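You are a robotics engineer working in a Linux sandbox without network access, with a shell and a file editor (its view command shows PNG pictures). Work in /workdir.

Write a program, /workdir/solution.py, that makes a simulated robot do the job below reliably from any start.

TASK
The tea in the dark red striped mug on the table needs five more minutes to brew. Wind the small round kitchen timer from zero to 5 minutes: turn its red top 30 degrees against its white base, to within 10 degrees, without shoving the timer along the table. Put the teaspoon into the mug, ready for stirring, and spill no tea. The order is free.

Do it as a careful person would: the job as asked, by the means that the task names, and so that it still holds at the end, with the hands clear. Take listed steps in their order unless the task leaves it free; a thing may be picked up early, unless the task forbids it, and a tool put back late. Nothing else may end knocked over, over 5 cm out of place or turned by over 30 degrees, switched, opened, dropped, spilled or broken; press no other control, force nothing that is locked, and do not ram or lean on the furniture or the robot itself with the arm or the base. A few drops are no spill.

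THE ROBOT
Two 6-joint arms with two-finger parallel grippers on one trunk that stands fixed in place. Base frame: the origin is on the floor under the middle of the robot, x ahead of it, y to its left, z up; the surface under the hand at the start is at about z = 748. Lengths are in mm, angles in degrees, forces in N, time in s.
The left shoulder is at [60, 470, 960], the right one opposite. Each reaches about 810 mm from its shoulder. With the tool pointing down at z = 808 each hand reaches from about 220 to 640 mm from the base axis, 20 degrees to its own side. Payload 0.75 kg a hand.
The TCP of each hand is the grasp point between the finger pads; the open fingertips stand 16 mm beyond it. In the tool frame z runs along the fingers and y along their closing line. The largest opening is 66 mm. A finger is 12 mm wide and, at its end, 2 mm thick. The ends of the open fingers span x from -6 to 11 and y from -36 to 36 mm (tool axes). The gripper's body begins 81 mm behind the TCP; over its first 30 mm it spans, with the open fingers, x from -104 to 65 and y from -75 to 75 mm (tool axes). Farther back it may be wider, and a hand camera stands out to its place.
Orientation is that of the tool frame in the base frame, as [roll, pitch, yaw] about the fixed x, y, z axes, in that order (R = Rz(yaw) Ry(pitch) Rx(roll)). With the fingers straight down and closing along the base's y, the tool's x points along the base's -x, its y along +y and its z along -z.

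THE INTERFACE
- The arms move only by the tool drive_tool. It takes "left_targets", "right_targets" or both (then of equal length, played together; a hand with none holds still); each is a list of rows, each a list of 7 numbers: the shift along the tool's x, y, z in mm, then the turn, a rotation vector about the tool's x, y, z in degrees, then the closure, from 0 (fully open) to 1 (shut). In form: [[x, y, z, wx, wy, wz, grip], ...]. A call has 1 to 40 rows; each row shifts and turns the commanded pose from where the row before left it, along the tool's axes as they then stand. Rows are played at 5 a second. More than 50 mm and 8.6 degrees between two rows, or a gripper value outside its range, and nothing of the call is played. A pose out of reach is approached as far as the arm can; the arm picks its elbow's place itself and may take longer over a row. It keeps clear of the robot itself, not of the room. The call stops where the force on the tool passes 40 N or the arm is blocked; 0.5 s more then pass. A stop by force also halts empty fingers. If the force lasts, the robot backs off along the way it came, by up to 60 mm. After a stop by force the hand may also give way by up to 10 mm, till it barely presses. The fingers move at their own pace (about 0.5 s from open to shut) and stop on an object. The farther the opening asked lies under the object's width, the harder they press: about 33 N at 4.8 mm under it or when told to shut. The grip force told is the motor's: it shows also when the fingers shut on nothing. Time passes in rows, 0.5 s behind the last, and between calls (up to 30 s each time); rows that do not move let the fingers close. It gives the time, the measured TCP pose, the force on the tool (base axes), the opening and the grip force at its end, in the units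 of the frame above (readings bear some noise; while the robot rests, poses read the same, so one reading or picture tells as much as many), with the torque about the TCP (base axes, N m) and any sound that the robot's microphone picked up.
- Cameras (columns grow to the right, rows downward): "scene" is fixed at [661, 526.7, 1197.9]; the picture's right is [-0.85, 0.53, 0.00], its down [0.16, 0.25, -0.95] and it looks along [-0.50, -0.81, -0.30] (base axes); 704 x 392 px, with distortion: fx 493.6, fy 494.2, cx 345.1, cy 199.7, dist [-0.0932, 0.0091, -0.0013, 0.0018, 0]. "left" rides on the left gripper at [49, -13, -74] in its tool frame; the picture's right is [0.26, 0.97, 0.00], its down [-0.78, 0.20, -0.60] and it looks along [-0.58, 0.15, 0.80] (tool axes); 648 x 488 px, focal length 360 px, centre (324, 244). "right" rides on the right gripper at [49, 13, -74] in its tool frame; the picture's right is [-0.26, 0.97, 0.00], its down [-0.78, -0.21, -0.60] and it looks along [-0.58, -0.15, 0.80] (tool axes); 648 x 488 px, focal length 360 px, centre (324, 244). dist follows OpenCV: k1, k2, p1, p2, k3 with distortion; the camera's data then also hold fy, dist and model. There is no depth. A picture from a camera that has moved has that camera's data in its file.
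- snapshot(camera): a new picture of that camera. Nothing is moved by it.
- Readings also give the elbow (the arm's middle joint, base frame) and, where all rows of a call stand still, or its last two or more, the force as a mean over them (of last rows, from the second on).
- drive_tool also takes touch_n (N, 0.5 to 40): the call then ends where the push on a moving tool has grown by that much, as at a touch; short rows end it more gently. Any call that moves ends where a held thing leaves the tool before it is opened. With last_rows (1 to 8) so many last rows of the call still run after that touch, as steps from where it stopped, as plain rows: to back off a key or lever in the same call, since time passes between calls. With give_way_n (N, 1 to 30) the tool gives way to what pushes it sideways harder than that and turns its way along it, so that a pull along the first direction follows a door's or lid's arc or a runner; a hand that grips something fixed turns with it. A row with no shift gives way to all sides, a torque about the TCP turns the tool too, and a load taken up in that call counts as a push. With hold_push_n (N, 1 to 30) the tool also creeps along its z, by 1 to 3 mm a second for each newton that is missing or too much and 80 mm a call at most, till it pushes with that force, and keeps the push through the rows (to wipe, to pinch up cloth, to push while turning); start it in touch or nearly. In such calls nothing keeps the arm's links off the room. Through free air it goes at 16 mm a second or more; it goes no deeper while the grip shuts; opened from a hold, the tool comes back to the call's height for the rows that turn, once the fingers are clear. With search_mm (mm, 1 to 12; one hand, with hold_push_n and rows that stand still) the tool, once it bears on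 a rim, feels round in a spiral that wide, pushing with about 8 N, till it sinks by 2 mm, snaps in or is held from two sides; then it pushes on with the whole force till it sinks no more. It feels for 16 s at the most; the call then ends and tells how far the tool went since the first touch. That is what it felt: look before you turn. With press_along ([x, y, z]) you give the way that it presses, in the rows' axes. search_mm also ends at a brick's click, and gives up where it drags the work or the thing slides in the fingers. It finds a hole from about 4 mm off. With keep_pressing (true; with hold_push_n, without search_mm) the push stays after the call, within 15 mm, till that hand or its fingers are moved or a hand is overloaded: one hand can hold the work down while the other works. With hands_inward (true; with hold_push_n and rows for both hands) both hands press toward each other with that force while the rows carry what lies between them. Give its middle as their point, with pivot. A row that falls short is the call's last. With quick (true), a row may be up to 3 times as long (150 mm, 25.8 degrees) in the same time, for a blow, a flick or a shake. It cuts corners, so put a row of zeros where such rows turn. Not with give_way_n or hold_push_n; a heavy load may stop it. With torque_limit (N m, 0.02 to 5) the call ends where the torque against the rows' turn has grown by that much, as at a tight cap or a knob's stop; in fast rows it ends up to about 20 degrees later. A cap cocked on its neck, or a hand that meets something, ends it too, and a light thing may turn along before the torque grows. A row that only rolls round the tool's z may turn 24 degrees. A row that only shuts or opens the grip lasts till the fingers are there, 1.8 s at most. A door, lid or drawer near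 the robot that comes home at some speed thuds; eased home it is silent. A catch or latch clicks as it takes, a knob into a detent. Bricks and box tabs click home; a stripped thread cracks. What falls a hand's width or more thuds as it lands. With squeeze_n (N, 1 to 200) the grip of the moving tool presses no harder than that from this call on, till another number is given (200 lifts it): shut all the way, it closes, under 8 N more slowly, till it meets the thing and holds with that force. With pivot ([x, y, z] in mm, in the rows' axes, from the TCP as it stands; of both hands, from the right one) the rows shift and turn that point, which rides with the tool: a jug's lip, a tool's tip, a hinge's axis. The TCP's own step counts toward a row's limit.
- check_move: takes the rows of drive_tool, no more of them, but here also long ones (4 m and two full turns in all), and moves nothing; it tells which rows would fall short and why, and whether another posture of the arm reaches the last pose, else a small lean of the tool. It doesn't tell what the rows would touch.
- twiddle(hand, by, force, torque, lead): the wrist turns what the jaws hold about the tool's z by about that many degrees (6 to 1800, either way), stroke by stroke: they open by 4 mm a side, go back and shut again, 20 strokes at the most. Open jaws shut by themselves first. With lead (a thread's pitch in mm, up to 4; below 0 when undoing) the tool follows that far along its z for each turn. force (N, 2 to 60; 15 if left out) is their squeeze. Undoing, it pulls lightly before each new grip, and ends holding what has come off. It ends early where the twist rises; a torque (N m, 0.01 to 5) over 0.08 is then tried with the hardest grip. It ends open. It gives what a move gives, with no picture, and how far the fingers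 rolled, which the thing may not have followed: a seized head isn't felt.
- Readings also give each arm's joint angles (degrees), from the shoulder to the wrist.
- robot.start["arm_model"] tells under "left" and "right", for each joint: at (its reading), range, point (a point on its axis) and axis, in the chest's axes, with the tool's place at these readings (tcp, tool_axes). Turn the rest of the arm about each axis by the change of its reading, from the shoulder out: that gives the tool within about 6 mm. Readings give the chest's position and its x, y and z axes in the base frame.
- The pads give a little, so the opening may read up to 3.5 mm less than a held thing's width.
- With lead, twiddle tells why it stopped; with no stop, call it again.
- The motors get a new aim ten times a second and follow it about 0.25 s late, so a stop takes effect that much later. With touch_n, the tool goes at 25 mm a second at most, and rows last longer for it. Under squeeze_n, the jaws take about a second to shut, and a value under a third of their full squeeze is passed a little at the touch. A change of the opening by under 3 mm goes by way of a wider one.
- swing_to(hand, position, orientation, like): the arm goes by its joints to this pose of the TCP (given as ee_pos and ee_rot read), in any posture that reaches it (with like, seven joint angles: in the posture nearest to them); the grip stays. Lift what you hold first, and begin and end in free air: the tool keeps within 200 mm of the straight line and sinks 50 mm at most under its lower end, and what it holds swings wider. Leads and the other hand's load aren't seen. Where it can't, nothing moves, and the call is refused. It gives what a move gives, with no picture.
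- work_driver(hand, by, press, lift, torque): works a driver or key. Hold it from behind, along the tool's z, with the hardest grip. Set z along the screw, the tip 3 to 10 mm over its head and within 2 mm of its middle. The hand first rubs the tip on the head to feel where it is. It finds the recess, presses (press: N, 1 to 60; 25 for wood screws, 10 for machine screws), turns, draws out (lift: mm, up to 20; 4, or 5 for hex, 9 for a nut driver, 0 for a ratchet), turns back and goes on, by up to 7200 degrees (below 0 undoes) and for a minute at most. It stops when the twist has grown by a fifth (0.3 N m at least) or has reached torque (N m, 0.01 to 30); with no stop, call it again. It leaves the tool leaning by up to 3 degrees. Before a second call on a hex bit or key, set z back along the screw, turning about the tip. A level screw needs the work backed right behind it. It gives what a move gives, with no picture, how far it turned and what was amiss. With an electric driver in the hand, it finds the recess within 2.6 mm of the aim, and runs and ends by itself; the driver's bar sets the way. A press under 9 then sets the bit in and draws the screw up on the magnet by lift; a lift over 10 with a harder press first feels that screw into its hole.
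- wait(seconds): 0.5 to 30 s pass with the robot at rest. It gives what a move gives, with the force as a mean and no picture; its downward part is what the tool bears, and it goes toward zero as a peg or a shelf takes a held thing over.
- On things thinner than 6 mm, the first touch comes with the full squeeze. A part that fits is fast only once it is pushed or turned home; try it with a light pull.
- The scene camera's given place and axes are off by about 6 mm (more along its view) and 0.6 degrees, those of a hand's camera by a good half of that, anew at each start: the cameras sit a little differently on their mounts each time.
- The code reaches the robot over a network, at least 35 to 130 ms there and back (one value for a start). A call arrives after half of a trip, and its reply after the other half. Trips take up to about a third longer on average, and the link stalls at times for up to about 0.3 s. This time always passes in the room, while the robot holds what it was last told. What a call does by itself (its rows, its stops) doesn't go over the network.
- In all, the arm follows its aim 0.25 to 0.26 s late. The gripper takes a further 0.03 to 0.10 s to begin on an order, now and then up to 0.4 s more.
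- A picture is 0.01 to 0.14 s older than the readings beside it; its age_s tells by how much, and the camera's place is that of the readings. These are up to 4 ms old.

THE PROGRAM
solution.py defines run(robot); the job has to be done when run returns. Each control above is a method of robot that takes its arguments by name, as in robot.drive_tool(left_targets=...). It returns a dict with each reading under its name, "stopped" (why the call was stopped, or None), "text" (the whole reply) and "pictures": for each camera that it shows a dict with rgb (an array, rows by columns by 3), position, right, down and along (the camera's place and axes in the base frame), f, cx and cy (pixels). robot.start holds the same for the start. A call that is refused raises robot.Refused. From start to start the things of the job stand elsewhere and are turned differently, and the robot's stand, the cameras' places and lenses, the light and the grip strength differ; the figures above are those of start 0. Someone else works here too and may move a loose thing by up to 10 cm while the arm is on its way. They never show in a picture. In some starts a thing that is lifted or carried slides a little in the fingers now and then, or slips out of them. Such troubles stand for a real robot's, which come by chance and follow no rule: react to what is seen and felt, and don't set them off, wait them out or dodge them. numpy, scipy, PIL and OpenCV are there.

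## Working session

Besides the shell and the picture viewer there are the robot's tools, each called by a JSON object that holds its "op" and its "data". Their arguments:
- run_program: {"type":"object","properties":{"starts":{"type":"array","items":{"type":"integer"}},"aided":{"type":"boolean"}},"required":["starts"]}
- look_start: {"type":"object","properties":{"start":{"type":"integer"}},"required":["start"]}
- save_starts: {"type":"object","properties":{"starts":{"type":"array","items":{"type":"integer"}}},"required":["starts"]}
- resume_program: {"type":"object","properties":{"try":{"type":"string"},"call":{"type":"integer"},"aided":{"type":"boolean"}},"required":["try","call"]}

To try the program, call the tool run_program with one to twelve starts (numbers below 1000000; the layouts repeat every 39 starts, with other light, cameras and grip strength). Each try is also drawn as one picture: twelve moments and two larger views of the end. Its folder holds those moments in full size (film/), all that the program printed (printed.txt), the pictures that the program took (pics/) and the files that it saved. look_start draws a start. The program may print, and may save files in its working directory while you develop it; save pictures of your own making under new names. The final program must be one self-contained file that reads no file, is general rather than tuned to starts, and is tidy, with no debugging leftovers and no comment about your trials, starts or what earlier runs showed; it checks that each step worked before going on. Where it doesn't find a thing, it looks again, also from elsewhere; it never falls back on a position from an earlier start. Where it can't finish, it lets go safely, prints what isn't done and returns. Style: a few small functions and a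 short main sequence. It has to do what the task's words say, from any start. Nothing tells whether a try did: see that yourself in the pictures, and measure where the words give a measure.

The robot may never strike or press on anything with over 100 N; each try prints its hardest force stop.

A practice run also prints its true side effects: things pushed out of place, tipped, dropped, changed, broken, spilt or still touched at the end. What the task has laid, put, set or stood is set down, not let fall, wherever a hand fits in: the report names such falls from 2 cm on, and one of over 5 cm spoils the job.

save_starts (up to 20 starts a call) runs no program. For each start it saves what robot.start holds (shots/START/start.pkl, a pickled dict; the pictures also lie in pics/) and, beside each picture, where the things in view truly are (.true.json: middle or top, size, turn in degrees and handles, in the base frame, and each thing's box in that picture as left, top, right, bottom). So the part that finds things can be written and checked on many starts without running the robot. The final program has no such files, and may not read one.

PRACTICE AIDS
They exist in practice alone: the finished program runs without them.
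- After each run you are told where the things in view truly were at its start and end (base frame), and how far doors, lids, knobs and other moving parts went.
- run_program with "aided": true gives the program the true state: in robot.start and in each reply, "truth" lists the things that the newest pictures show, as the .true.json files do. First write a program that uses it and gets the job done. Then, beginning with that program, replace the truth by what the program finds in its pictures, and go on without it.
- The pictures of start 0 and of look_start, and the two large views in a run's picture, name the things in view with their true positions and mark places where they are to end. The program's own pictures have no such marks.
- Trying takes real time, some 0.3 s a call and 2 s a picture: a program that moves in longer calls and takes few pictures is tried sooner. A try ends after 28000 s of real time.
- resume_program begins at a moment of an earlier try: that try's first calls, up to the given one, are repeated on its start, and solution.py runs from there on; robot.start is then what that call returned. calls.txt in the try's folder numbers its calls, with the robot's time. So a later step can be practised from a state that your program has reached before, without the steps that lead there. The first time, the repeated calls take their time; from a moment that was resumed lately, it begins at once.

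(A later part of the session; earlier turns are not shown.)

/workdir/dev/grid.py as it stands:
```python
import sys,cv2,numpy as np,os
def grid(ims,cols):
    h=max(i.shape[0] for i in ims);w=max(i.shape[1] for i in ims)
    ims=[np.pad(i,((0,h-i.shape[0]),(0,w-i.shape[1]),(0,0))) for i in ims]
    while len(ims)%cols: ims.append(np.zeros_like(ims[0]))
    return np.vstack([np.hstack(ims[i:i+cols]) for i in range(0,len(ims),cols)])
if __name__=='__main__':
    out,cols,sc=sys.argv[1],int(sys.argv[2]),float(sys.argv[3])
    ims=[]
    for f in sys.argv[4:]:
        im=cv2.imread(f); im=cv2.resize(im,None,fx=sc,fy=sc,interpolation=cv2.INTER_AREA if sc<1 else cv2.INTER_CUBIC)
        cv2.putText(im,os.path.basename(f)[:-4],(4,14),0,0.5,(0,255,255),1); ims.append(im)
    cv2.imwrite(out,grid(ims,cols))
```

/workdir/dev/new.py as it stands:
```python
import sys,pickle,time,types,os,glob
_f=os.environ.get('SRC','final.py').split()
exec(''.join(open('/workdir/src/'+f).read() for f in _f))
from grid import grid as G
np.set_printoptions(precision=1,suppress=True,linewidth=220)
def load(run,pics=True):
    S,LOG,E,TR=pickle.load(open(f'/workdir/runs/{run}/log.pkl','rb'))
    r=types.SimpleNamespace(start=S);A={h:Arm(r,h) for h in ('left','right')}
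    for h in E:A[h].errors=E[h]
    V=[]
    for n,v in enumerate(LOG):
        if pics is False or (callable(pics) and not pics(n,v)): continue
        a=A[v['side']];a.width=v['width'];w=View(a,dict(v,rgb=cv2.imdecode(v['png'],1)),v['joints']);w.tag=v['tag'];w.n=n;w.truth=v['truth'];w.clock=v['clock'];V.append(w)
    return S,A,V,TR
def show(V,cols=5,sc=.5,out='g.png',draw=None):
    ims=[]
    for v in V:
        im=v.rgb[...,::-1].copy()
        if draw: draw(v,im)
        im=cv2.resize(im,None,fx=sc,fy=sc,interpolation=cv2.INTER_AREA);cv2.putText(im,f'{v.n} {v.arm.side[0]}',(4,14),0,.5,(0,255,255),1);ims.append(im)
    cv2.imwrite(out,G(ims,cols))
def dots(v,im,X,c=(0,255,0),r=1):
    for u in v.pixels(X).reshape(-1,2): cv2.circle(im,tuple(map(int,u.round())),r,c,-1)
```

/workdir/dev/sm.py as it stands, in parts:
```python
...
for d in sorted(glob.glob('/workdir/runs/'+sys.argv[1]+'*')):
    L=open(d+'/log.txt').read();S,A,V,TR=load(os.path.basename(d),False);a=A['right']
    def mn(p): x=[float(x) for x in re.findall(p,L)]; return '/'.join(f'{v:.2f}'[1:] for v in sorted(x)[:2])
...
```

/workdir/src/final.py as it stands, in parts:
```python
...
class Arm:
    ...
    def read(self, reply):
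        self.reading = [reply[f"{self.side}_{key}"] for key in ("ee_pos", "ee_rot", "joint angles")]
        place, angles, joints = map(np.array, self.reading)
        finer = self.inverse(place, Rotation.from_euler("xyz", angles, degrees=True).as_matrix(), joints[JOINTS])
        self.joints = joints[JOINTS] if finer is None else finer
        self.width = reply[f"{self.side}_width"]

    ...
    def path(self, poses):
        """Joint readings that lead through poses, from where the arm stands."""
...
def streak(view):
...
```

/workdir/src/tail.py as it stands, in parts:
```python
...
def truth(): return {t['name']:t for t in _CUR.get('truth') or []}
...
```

{"op": "run_program", "data": {"starts": [117,135,121,118,126,122,94,92], "aided": true}}

```text
start 117: the program ran to its end; ended at 302 s after 161 calls; force stops 0; side effects: none; picture: runs/020_start117/film.png
truly, at the start (base frame, mm): dial middle [319.0, 13.0, 796.0], turned to 0.0 degrees (shut 0.0, open 355.0); teaspoon middle [487.0, -168.0, 752.0], turned -154.0 degrees; red mug middle [428.0, -288.0, 796.0], turned -15.0 degrees; kitchen timer middle [319.0, 13.0, 765.0], turned 115.0 degrees; lid middle [350.0, 263.0, 941.0], turned -90.0 degrees; orange juice bottle middle [350.0, 263.0, 847.0], turned -90.0 degrees
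truly, at the end (base frame, mm): dial middle [319.0, 13.0, 796.0], turned to 29.5 degrees (shut 0.0, open 355.0); teaspoon middle [424.0, -267.0, 815.0], turned -121.0 degrees; red mug middle [428.0, -288.0, 796.0], turned -15.0 degrees; lid middle [350.0, 263.0, 941.0], turned -90.0 degrees; orange juice bottle middle [350.0, 263.0, 847.0], turned -90.0 degrees
truly, parts that move: dial turns from 0 (shut) to 355 (open) degrees: 0 at the start, 0 to 31.7 on the way, 29.5 at the end; bread bin lid turns from 0 (shut) to 78 (open) degrees: -0 at the start, -0 to -0 on the way, -0 at the end; kitchen scale tare button slides from 0 (shut) to 2 (open) mm: -0 at the start, -0 to -0 on the way, -0 at the end
forced {'pinch': (-42.0, 0, 24, 0)}

start 135: the program ran to its end; ended at 352 s after 196 calls; force stops 0; side effects: none; picture: runs/020_start135/film.png
truly, at the start (base frame, mm): dial middle [528.0, 223.0, 796.0], turned to 0.0 degrees (shut 0.0, open 355.0); teaspoon middle [486.0, -92.0, 752.0], turned -175.0 degrees; red mug middle [545.0, 15.0, 796.0], turned 112.0 degrees; lid middle [328.0, 480.0, 941.0], turned -90.0 degrees; kitchen timer middle [528.0, 223.0, 765.0], turned 173.0 degrees; orange juice bottle middle [328.0, 480.0, 847.0], turned -90.0 degrees
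truly, at the end (base frame, mm): dial middle [528.0, 223.0, 796.0], turned to 29.8 degrees (shut 0.0, open 355.0); red mug middle [545.0, 15.0, 796.0], turned 112.0 degrees; lid middle [328.0, 480.0, 941.0], turned -90.0 degrees; orange juice bottle middle [328.0, 480.0, 847.0], turned -90.0 degrees
truly, parts that move: dial turns from 0 (shut) to 355 (open) degrees: 0 at the start, 0 to 31.8 on the way, 29.8 at the end; bread bin lid turns from 0 (shut) to 78 (open) degrees: -0 at the start, -0 to -0 on the way, -0 at the end; kitchen scale tare button slides from 0 (shut) to 2 (open) mm: -0 at the start, -0 to -0 on the way, -0 at the end
forced {'pinch': (-42.0, 0, 36, 0)}
put_spoon_in_mug: the teaspoon is no longer under the hand

start 121: the program ran to its end; ended at 241 s after 125 calls; force stops 0; side effects: none; picture: runs/020_start121/film.png
truly, at the start (base frame, mm): dial middle [420.0, 114.0, 796.0], turned to 0.0 degrees (shut 0.0, open 355.0); teaspoon middle [433.0, -174.0, 752.0], turned -100.0 degrees; red mug middle [587.0, -173.0, 796.0], turned -74.0 degrees; kitchen timer middle [420.0, 114.0, 765.0], turned -31.0 degrees; satsuma middle [772.0, -240.0, 783.0], turned -8.0 degrees; lid middle [318.0, 480.0, 941.0], turned -90.0 degrees
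truly, at the end (base frame, mm): dial middle [421.0, 114.0, 796.0], turned to 29.6 degrees (shut 0.0, open 355.0); teaspoon middle [589.0, -143.0, 812.0], turned -128.0 degrees; red mug middle [587.0, -173.0, 796.0], turned -74.0 degrees; lid middle [318.0, 480.0, 941.0], turned -90.0 degrees
truly, parts that move: dial turns from 0 (shut) to 355 (open) degrees: 0 at the start, 0 to 31.7 on the way, 29.6 at the end; bread bin lid turns from 0 (shut) to 78 (open) degrees: -0 at the start, -0 to -0 on the way, -0 at the end; kitchen scale tare button slides from 0 (shut) to 2 (open) mm: -0 at the start, -0 to -0 on the way, -0 at the end
forced {'pinch': (-88.0, 0, -4, -8)}

start 118: the program ran to its end; ended at 269 s after 139 calls; force stops 0; side effects: none; picture: runs/020_start118/film.png
truly, at the start (base frame, mm): dial middle [314.0, 33.0, 796.0], turned to 0.0 degrees (shut 0.0, open 355.0); teaspoon middle [497.0, -180.0, 752.0], turned 1.0 degrees; red mug middle [490.0, -355.0, 796.0], turned 146.0 degrees; lid middle [300.0, 261.0, 941.0], turned -90.0 degrees; kitchen timer middle [314.0, 33.0, 765.0], turned 149.0 degrees; orange juice bottle middle [300.0, 261.0, 847.0], turned -90.0 degrees; bread bin lid middle [635.0, 150.0, 864.0], turned to -0.0 degrees (shut 0.0, open 78.0)
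truly, at the end (base frame, mm): dial middle [314.0, 33.0, 796.0], turned to 29.7 degrees (shut 0.0, open 355.0); teaspoon middle [515.0, -352.0, 812.0], turned -121.0 degrees; red mug middle [490.0, -355.0, 796.0], turned 146.0 degrees; lid middle [300.0, 261.0, 941.0], turned -90.0 degrees; orange juice bottle middle [300.0, 261.0, 847.0], turned -90.0 degrees
truly, parts that move: dial turns from 0 (shut) to 355 (open) degrees: 0 at the start, 0 to 31.9 on the way, 29.7 at the end; bread bin lid turns from 0 (shut) to 78 (open) degrees: -0 at the start, -0 to -0 on the way, -0 at the end; kitchen scale tare button slides from 0 (shut) to 2 (open) mm: -0 at the start, -0 to -0 on the way, -0 at the end; larder light switch turns from 0 (shut) to 30 (open) degrees: 30 at the start, 30 to 30 on the way, 30 at the end
forced {'pinch': (-88.0, 12, 8, 8)}

start 126: the program ran to its end; ended at 252 s after 127 calls; force stops 0; side effects: none; picture: runs/020_start126/film.png
truly, at the start (base frame, mm): dial middle [285.0, -36.0, 796.0], turned to 0.0 degrees (shut 0.0, open 355.0); teaspoon middle [263.0, -186.0, 752.0], turned 76.0 degrees; red mug middle [507.0, -347.0, 796.0], turned 113.0 degrees; lid middle [300.0, 323.0, 941.0], turned -90.0 degrees; orange juice bottle middle [300.0, 323.0, 847.0], turned -90.0 degrees; bread bin lid middle [635.0, 200.0, 864.0], turned to -0.0 degrees (shut 0.0, open 78.0); satsuma middle [672.0, -340.0, 783.0], turned -8.0 degrees
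truly, at the end (base frame, mm): dial middle [284.0, -36.0, 796.0], turned to 29.4 degrees (shut 0.0, open 355.0); teaspoon middle [531.0, -374.0, 815.0], turned 153.0 degrees; red mug middle [507.0, -347.0, 796.0], turned 113.0 degrees; lid middle [300.0, 323.0, 941.0], turned -90.0 degrees; orange juice bottle middle [300.0, 323.0, 847.0], turned -90.0 degrees
truly, parts that move: dial turns from 0 (shut) to 355 (open) degrees: 0 at the start, 0 to 31.4 on the way, 29.4 at the end; bread bin lid turns from 0 (shut) to 78 (open) degrees: -0 at the start, -0 to -0 on the way, -0 at the end; kitchen scale tare button slides from 0 (shut) to 2 (open) mm: -0 at the start, -0 to -0 on the way, -0 at the end
forced {'pinch': (-88.0, -12, -16, -8)}

start 122: the program ran to its end; ended at 247 s after 128 calls; force stops 0; side effects: none; picture: runs/020_start122/film.png
truly, at the start (base frame, mm): dial middle [394.0, 98.0, 796.0], turned to 0.0 degrees (shut 0.0, open 355.0); teaspoon middle [388.0, -147.0, 752.0], turned -9.0 degrees; red mug middle [519.0, -191.0, 796.0], turned -84.0 degrees; kitchen timer middle [394.0, 98.0, 765.0], turned -102.0 degrees; lid middle [300.0, 376.0, 941.0], turned -90.0 degrees; orange juice bottle middle [300.0, 376.0, 847.0], turned -90.0 degrees; bread bin lid middle [635.0, 250.0, 864.0], turned to -0.0 degrees (shut 0.0, open 78.0)
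truly, at the end (base frame, mm): dial middle [394.0, 98.0, 796.0], turned to 29.6 degrees (shut 0.0, open 355.0); teaspoon middle [531.0, -176.0, 811.0], turned 179.0 degrees; red mug middle [519.0, -191.0, 796.0], turned -84.0 degrees; lid middle [300.0, 376.0, 941.0], turned -90.0 degrees; orange juice bottle middle [300.0, 376.0, 847.0], turned -90.0 degrees
truly, parts that move: dial turns from 0 (shut) to 355 (open) degrees: 0 at the start, 0 to 31.5 on the way, 29.6 at the end; bread bin lid turns from 0 (shut) to 78 (open) degrees: -0 at the start, -0 to -0 on the way, -0 at the end; kitchen scale tare button slides from 0 (shut) to 2 (open) mm: -0 at the start, -0 to -0 on the way, -0 at the end
forced {'pinch': (-88.0, 0, 8, 8)}

start 94: the program ran to its end; ended at 312 s after 173 calls; force stops 0; side effects: none; picture: runs/020_start94/film.png
truly, at the start (base frame, mm): dial middle [444.0, 26.0, 796.0], turned to 0.0 degrees (shut 0.0, open 355.0); teaspoon middle [390.0, -104.0, 752.0], turned -137.0 degrees; red mug middle [490.0, -290.0, 796.0], turned 133.0 degrees; kitchen timer middle [444.0, 26.0, 765.0], turned -113.0 degrees; lid middle [300.0, 340.0, 941.0], turned -90.0 degrees; orange juice bottle middle [300.0, 340.0, 847.0], turned -90.0 degrees; bread bin lid middle [635.0, 200.0, 864.0], turned to -0.0 degrees (shut 0.0, open 78.0); satsuma middle [672.0, -340.0, 783.0], turned -8.0 degrees; apple middle [738.0, -378.0, 788.0], turned 86.0 degrees; fruit bowl middle [720.0, -340.0, 772.0], turned 90.0 degrees
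truly, at the end (base frame, mm): dial middle [444.0, 25.0, 796.0], turned to 30.1 degrees (shut 0.0, open 355.0); teaspoon middle [510.0, -289.0, 812.0], turned -122.0 degrees; red mug middle [490.0, -290.0, 796.0], turned 133.0 degrees; lid middle [300.0, 340.0, 941.0], turned -90.0 degrees; orange juice bottle middle [300.0, 340.0, 847.0], turned -90.0 degrees
truly, parts that move: dial turns from 0 (shut) to 355 (open) degrees: 0 at the start, 0 to 32.1 on the way, 30.1 at the end; bread bin lid turns from 0 (shut) to 78 (open) degrees: -0 at the start, -0 to -0 on the way, -0 at the end; kitchen scale tare button slides from 0 (shut) to 2 (open) mm: -0 at the start, -0 to -0 on the way, -0 at the end
forced {'pinch': (-42.0, 0, 30, 12)}

start 92: the program ran to its end; ended at 261 s after 137 calls; force stops 0; side effects: none; picture: runs/020_start92/film.png
truly, at the start (base frame, mm): dial middle [326.0, 9.0, 796.0], turned to 0.0 degrees (shut 0.0, open 355.0); teaspoon middle [386.0, -249.0, 752.0], turned 38.0 degrees; red mug middle [539.0, -130.0, 796.0], turned 98.0 degrees; kitchen timer middle [326.0, 9.0, 765.0], turned -61.0 degrees; lid middle [350.0, 329.0, 941.0], turned -90.0 degrees; orange juice bottle middle [350.0, 329.0, 847.0], turned -90.0 degrees; bread bin lid middle [685.0, 250.0, 864.0], turned to -0.0 degrees (shut 0.0, open 78.0)
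truly, at the end (base frame, mm): dial middle [326.0, 9.0, 796.0], turned to 30.0 degrees (shut 0.0, open 355.0); teaspoon middle [557.0, -148.0, 812.0], turned 170.0 degrees; red mug middle [539.0, -130.0, 796.0], turned 98.0 degrees; lid middle [350.0, 329.0, 941.0], turned -90.0 degrees; orange juice bottle middle [350.0, 329.0, 847.0], turned -90.0 degrees
truly, parts that move: dial turns from 0 (shut) to 355 (open) degrees: 0 at the start, 0 to 32 on the way, 30 at the end; bread bin lid turns from 0 (shut) to 78 (open) degrees: -0 at the start, -0 to -0 on the way, -0 at the end; kitchen scale tare button slides from 0 (shut) to 2 (open) mm: -0 at the start, -0 to -0 on the way, -0 at the end
forced {'pinch': (-88.0, 0, -16, 0)}
```

```bash
cd /workdir/dev; cp ../src/final.py final_020.py; cat > ts2.py <<'E'
from new import *
D=[]
for d in sorted(glob.glob('/workdir/runs/01[69]_*')+glob.glob('/workdir/runs/020_*')):
    import re
    N={int(n) for n in re.findall(r'streak v(\d+)',open(d+'/log.txt').read())}|{16}
    for v in load(os.path.basename(d),lambda n,v:n in N)[2]:
        t=v.truth.get('teaspoon');s=streak(v);v.n=f'{d[14:].replace("start","")} {s:.2f}';D.append((bool(t and t['centre'][2]>790),s,v))
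I=sorted([x for x in D if x[0]],key=lambda x:x[1]);O=sorted([x for x in D if not x[0]],key=lambda x:-x[1])
print([round(100*x[1]) for x in I],[round(100*x[1]) for x in O])
show([x[2] for x in I[:3]+[x for x in I if '135' in x[2].n or '016_51' in x[2].n]+O[:1]],3,.6)
E
python3 ts2.py
```

```text
[30, 31, 32, 33, 35, 36, 37, 37, 38, 38, 40, 41, 45, 48, 48, 49, 52, 57, 58, 58, 59, 62, 63, 64, 65, 66, 74, 76, 96] [14, 13, 13, 13, 13, 12, 11, 11, 11, 11, 11, 11, 11, 11, 11, 10, 8, 7, 6, 6, 6, 5, 5, 5, 5, 5, 5, 4, 4, 4]
```

View /workdir/dev/g.png

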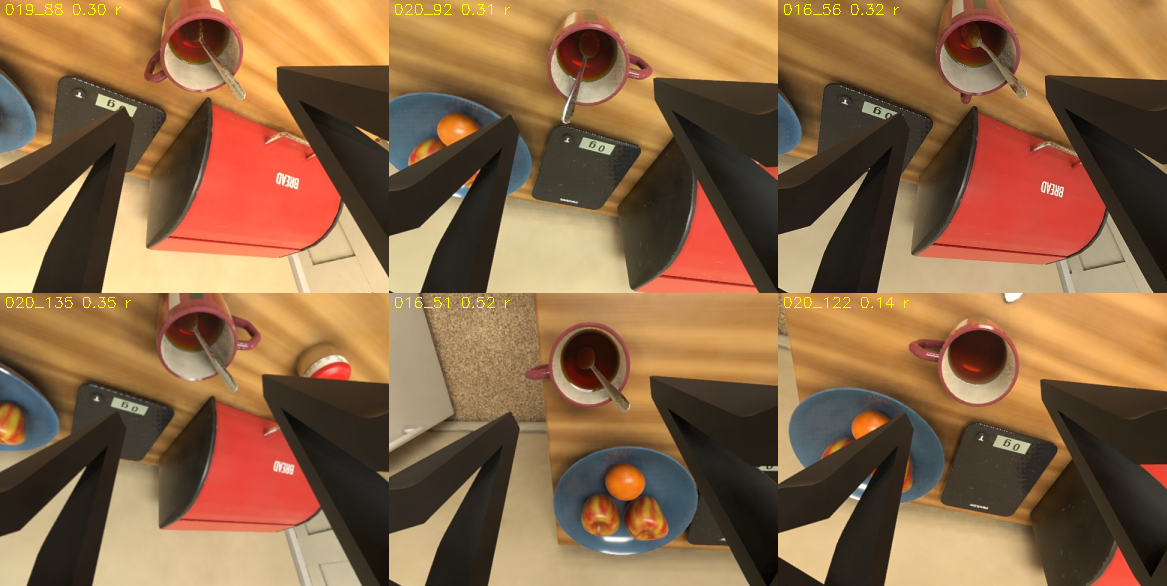

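```bash
cd /workdir/src; cat build.sh; ./build.sh final; wc -l final.py; sed -n 1,300p final.py
```

```text
#!/bin/bash
cd /workdir/src; cat a_arm.py a2_shapes.py b_view.py c_task.py > final.py
if [ "$1" = final ]; then cp final.py ../solution.py; else cat final.py trace.py tail.py > ../solution.py; fi
python3 -m py_compile ../solution.py && wc -l final.py; rm -rf ../__pycache__
834 final.py
834 final.py
"""Put the teaspoon into the mug of tea, then wind the kitchen timer to five minutes.

Each arm first calibrates its joints from its own pictures and then works in its own frame.
Lengths are in mm, angles in degrees. The pose of a thing is (x, y, z of the table, yaw).
"""
import itertools
from collections import namedtuple

import cv2
import numpy as np
from scipy.optimize import least_squares
from scipy.spatial.transform import Rotation

UP = np.array([0.0, 0.0, 1.0])
OPEN = 66.0
JOINTS = [0, 1, 3, 4, 5, 6]
STIFFNESS = np.array([43, 265, 227, 78, 37, 10.4])  # N m / rad
# How far a joint's command has to lead it, against friction and weight, as its angle rises or falls.
LEADS = np.array([[0.11, -0.3, 0.0, 0.1, 0.15, 0.15], [-0.11, -2.4, -0.7, -0.1, -0.2, -0.15]])
# Expected size of the errors: six joint offsets, the camera's turn and its shift on the mount.
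ERROR_SCALE = np.array([0.01, 0.5, 0.5, 3, 3, 3, 0.3, 0.3, 0.3, 2.5, 2.5, 2.5])
# Places (x, y, z, heading, tilt) from which the left hand surveys the table; mirrored for the right.
SURVEY = [(300, 300, 1060, 0, -15), (300, 120, 1030, -10, -20), (400, 120, 1010, 40, 0),
          (430, 220, 1010, 70, -10), (360, 180, 1010, -30, 15), (330, 420, 1010, -45, 5),
          (450, 300, 1020, -90, -10), (460, 300, 1010, -20, -15)]
SEARCH = [(330, 380, 1040, -20, -10), (520, 380, 1030, -10, 5), (480, 200, 1030, -30, 5),
          (300, 200, 1040, -50, -10), (260, 20, 1030, -65, 0), (400, 70, 1020, -50, 15)]


class Trouble(Exception):
    """A step did not work."""


def turn(vector):
    return Rotation.from_rotvec(vector, degrees=True).as_matrix()


def turn_vector(matrix):
    return Rotation.from_matrix(matrix).as_rotvec(degrees=True)


def toward(heading):
    return turn(UP * heading)[:, 0]


def bearing(vector):
    return np.degrees(np.arctan2(vector[1], vector[0]))


def wrap(angle, period=360):
    return (angle + period / 2) % period - period / 2


def apart(a, b):
    """Distance along the table."""
    return np.linalg.norm(a[..., :2] - b[..., :2], axis=-1)


def attitude(heading, tilt=0, cant=0):
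    """Tool axes: fingers down, -x toward heading, fingers tilted that way and canted sideways."""
    return turn([0, 0, heading]) @ turn([cant, 0, 0]) @ turn([0, 180 - tilt, 0])


def camera_axes(picture):
    return Rotation.from_matrix(np.transpose([picture[k] for k in ("right", "down", "along")])).as_matrix()


class Arm:
    """One arm: its kinematics, their errors, and moves that allow for the joints' friction."""

    def __init__(self, robot, side):
        self.robot, self.side, self.sign = robot, side, 1 if side == "left" else -1
        model, chest = robot.start["arm_model"][side], np.array(robot.start["chest position"])
        self.at, self.axes, self.limits, points = (
            np.array(model[key])[JOINTS] for key in ("at", "axis", "range", "point"))
        self.points, self.tcp = points + chest, model["tcp"] + chest
        self.tool = Rotation.from_matrix(np.transpose(model["tool_axes"])).as_matrix()
        self.shoulder, self.table = self.points[1], 750.0
        self.leads, self.errors, self.grip = LEADS.copy(), np.zeros(12), 0.0
        self.aim = self.picked_at = None
        self.read(robot.start)
        picture, (place, axes) = robot.start["pictures"][side], self.pose()
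        self.mount = axes.T @ (picture["position"] - place), axes.T @ camera_axes(picture)

    def forward(self, joints):
        """The TCP's place, its axes and its Jacobian."""
        rotation, shift, axes, points = np.eye(3), np.zeros(3), [], []
        for axis, point, step in zip(self.axes, self.points, turn(self.axes * (joints - self.at)[:, None])):
            axes.append(rotation @ axis)
            points.append(rotation @ point + shift)
            shift, rotation = shift + rotation @ (point - step @ point), rotation @ step
        place = rotation @ self.tcp + shift
        return place, rotation @ self.tool, np.hstack([np.radians(np.cross(axes, place - points)), axes]).T

    def inverse(self, place, axes, joints):
        """Joint angles near the given ones for a pose, or None."""
        for _ in range(40):
            now, now_axes, jacobian = self.forward(joints)
            miss = np.r_[place - now, turn_vector(axes @ now_axes.T)]
            if abs(miss).max() < 0.01:
                return joints
            step = np.linalg.lstsq(jacobian, miss)[0]
            joints = joints + step * min(1, 20 / abs(step).max())
        return None

    def posture(self, place, axes, margin=0):
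        """Joint readings that truly give a pose, away from limits and a straight wrist, or None."""
        guess = np.array([-self.sign * bearing(place - self.shoulder), 10, 90, 0, 80, 0])
        joints = self.inverse(place, axes, guess)
        if joints is None:
            return None
        if wrap(joints[4]) < 0:
            joints = joints * [1, 1, 1, 1, -1, 1] + [0, 0, 0, 180, 0, 180]
        joints = wrap(joints - self.errors[:6])
        room = [*(joints - self.limits[:, 0] - 1), *(self.limits[:, 1] - joints - 1), joints[2] - 17, joints[4] - 15]
        return joints if min(room) > margin else None

    def pose(self):
        return self.forward(self.joints + self.errors[:6])[:2]

    def camera(self, joints, errors):
        place, axes, _ = self.forward(joints + errors[:6])
        return place + axes @ (self.mount[0] + errors[9:]), axes @ turn(errors[6:9]) @ self.mount[1]

    def read(self, reply):
        self.reading = [reply[f"{self.side}_{key}"] for key in ("ee_pos", "ee_rot", "joint angles")]
        place, angles, joints = map(np.array, self.reading)
        finer = self.inverse(place, Rotation.from_euler("xyz", angles, degrees=True).as_matrix(), joints[JOINTS])
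        self.joints = joints[JOINTS] if finer is None else finer
        self.width = reply[f"{self.side}_width"]

    def anchor(self):
        """Make the commanded pose known, by commanding the one that is read."""
        if self.aim is None:
            (place, angles, joints), self.aim = self.reading, self.joints
            self.read(self.robot.swing_to(hand=self.side, position=place, orientation=angles, like=joints))

    def drive(self, steps, **options):
        """Send tool steps. The commanded pose counts as unknown afterwards."""
        self.aim = None
        rows = [np.r_[step, self.grip].tolist() for step in steps]
        reply = self.robot.drive_tool(**{f"{self.side}_targets": rows}, **options)
        self.read(reply)
        cut_short = reply["stopped"] or next((key for key in reply if "out of reach" in key), None)
        if cut_short:
            raise Trouble(cut_short)

    def steps(self, start, end):
        """Tool steps from one set of joint angles to another, each short enough for a row."""
        (place, axes, _), (goal, goal_axes, _) = self.forward(start), self.forward(end)
        shift, twist = axes.T @ (goal - place), turn_vector(axes.T @ goal_axes)
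        if np.linalg.norm(shift) < 48 and np.linalg.norm(twist) < 8.3:
            return [np.r_[shift, twist]]
        return self.steps(start, (start + end) / 2) + self.steps((start + end) / 2, end)

    def command(self, aims, **options):
        """Send joint aims."""
        steps = [step for start, end in zip([self.aim, *aims], aims) for step in self.steps(start, end)]
        for first in range(0, len(steps), 40):
            self.drive(steps[first:first + 40], **options)
        self.aim = aims[-1]

    def follow(self, path, free=True, rest=1):
        """Move the joints along a path; in free air, learn how far their commands must lead."""
        self.anchor()
        start, lead, aims = self.joints, self.aim - self.joints, []
        for joints, step in zip(path, np.diff([start, *path], axis=0)):
            lead = lead + np.clip(np.where(step > 0, *self.leads) - lead, -5 * abs(step), 5 * abs(step))
            lead = np.clip(lead, self.leads[1] - 0.3, self.leads[0] + 0.3)
            aims.append(joints + lead)
        self.command(aims + aims[-1:] * rest)
        for row, sign in enumerate((1, -1)):
            moved = free & (sign * step > 0.05) & (sign * (self.joints - start) > 0.15)
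            seen = np.clip(self.aim - self.joints, LEADS[row] - 0.7, LEADS[row] + 0.7)
            self.leads[row] += moved * 0.5 * (seen - self.leads[row])

    def swing(self, place, axes):
        """Go to a pose by way of the joints, over the things on the table, and let the arm settle."""
        goal = self.posture(place, axes)
        if goal is None:
            raise Trouble("a pose is out of reach")
        poses = [self.forward(joints) for joints in np.linspace(self.joints, goal, 11)]
        rows = max(max(np.linalg.norm(b[0] - a[0]) / 30, np.linalg.norm(turn_vector(a[1].T @ b[1])) / 6)
                   for a, b in zip(poses, poses[1:]))
        self.follow(np.linspace(self.joints, goal, int(10 * rows) + 2)[1:], rest=5)

    def path(self, poses):
        """Joint readings that lead through poses, from where the arm stands."""
        path = [self.joints + self.errors[:6]]
        for place, axes in poses:
            path.append(self.inverse(place, axes, path[-1]))
            if path[-1] is None:
                raise Trouble("a pose is out of reach")
        return path[1:] - self.errors[:6]

    def line(self, place, axes, step=15, free=True):
        """Go to a pose in a straight line."""
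        start, start_axes = self.pose()
        shift, twist = place - start, turn_vector(axes @ start_axes.T)
        parts = np.linspace(0, 1, int(max(np.linalg.norm(shift) / step, np.linalg.norm(twist) / 5)) + 2)[1:]
        self.follow(self.path((start + part * shift, turn(part * twist) @ start_axes) for part in parts), free)

    def rise(self, height):
        """Go up to a height, drawing in toward the shoulder where the reach calls for it."""
        place, axes = self.pose()
        if place[2] < height:
            goals = (np.r_[place[:2], height] + back * toward(bearing(self.shoulder - place)) for back in range(0, 150, 15))
            self.line(next((goal for goal in goals if self.posture(goal, axes) is not None), np.r_[place[:2], height]), axes)

    def park(self):
        self.swing(np.array([300, self.sign * 470, 1080]), attitude(0))

    def jaws(self, width, squeeze=200):
        self.anchor()
        self.grip = 1 - width / OPEN
        self.command([self.aim], squeeze_n=squeeze)

    def touch_table(self):
        """Creep down until the hand sinks no more, then ease off the push."""
        for _ in range(8):
            place, axes = self.pose()
            self.drive(np.zeros((6, 6)), hold_push_n=3, press_along=(-UP @ axes).tolist())
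            if place[2] - self.pose()[0][2] < 0.7:
                self.anchor()
                return self.command([self.aim + self.leads.mean(0) / 2] * 2)
        raise Trouble("the hand did not meet the table")

    def look(self):
        picture = self.robot.snapshot(camera=self.side)["pictures"][self.side]
        axes = camera_axes(picture) @ self.mount[1].T
        joints = self.inverse(picture["position"] - axes @ self.mount[0], axes, self.joints)
        return View(self, picture, self.joints if joints is None else joints)


def grid(xs, ys, z):
    return np.stack(np.meshgrid(xs, ys, [z]), -1)[:, :, 0]


def ring(height, *radii):
    return np.array([radius * toward(angle) + height * UP for radius in radii for angle in range(0, 360, 5)])


def spoon_points(start, end, across, margin=0.0):
    """Points along the lying spoon, whose origin is the middle of its bowl, at fractions of its half width."""
    x = np.arange(start, end, 1.5)
    half = np.interp(x, [-111, -108, -99, -66, -31, -24, -14, 0, 11, 20, 24], [1.5, 4, 5.5, 4, 2.3, 3, 10, 13, 11, 6, 1])
    z = np.interp(x, [-111, -33, -16], [1.5, 7, 5])
    return np.vstack([np.c_[x, part * (half + margin), z] for part in across])


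# Sections through a finger: its x range, its thickness and its z in the tool's frame.
FINGER = [((-2.5, 9.5), 3, 16.5), ((-19, 27), 19, -32), ((-28, 33), 60, -48)]
FINGERTIPS = np.array([[8.2, -33.2, 16], [8.2, 33.2, 16]])
AJAR = 28.0
# Points on the hand with its fingers ajar, as rows across it: x, half width and z.
HAND = np.array([[x, part * half, z] for part in np.linspace(-1, 1, 7) for x, half, z in [
    (-2, 17, 16), (9, 17, 16), (-10, 24, -8), (18, 24, -8), (-19, 31, -32), (27, 31, -32), (-22, 39, -60),
    (27, 39, -60), (-20, 75, -81), (20, 75, -81), (52, 30, -62), (65, 30, -72), (-60, 22, -108), (-104, 22, -108)]])
PINCH = np.array([3.5, 0.0, 16.0])  # the point of the tool that pinches the spoon
PADS = np.array([1.5, 0.0, 9.0])  # the point of the tool that goes on the timer's axis
GRIP_AT, NECK = -88.0, -42.0  # where the spoon is pinched to carry it and to shift it, from the middle of its bowl
HANDY = np.array([380.0, -220.0])  # a place on the table in easy reach of the right hand
HOVER = 135.0  # height of the fingertips over the table at which they pass over the mug
CLEAR = 985.0  # z of the TCP at which the hand passes over everything
LEAN = 27.0  # of the spoon as it goes into the mug
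PRESS = 6.0  # N, on the timer as it is wound
FIVE_MINUTES = 30.0
RUN_DOWN = 2.0  # how far the timer runs back while the hands withdraw
# A shape is a list of colours, each with the points of the thing that should show it.
SPOON_HANDLE = [("steel", spoon_points(-110, -25, (-0.75, 0, 0.75))), ("wood", spoon_points(-111, -25, (-1, 1), 2))]
SPOON_BOWL = [("steel", spoon_points(-23, 24, (-0.85, -0.4, 0.4, 0.85))),
              ("wood", np.vstack([spoon_points(-23, 25, (-1, 1), 2.5), spoon_points(26, 28, np.linspace(-3, 3, 6))]))]
MUG_RIM = [("red", ring(94, 38.3, 39.7)), ("white", ring(94, 33, 35)), ("not red", ring(94, 43.5))]
MUG_HANDLE = [("red", grid(np.arange(46, 68, 2), [-2, 0, 2], 80).reshape(-1, 3))]
TIMER_TOP = [("scarlet", ring(53, 8, 18, 25)), ("red", ring(53, 28)), ("not red", ring(53, 35, 38))]
# Radius and height of the circles that make the outline of the timer's red top.
DOME = [(30.6, 49.5), (28.1, 55.8), (23.9, 58.1), (19.4, 60.0)]

# A thing's round blob is sought first, at its height; then its whole shape, at each yaw.
# Its middle lies that far along its x; least is the likeness from which it counts as found.
Thing = namedtuple("Thing", "name blob height shape yaws middle least")
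SPOON = Thing("teaspoon", [("steel", ring(5, 3, 7, 10)), ("wood", ring(5, 26, 30))], 5,
              SPOON_HANDLE + SPOON_BOWL, range(0, 360, 2), -43, 0.34)
MUG = Thing("mug", MUG_RIM, 94, MUG_RIM, [0], 0, 0.2)
TIMER = Thing("timer", TIMER_TOP, 53, TIMER_TOP, [0], 0, 0.6)


def ramp(values, zero, one):
    return np.clip((values - zero) / (one - zero), 0, 1)


class View:
    """A hand camera's picture, where it was taken from, and maps of how much each pixel shows of a colour."""

    def __init__(self, arm, picture, joints):
        self.arm, self.joints, self.width, self.rgb = arm, joints, arm.width, picture["rgb"]
        self.focal, self.centre = picture["f"], np.array([picture["cx"], picture["cy"]]) - 0.5
        self.develop()

    def develop(self):
```

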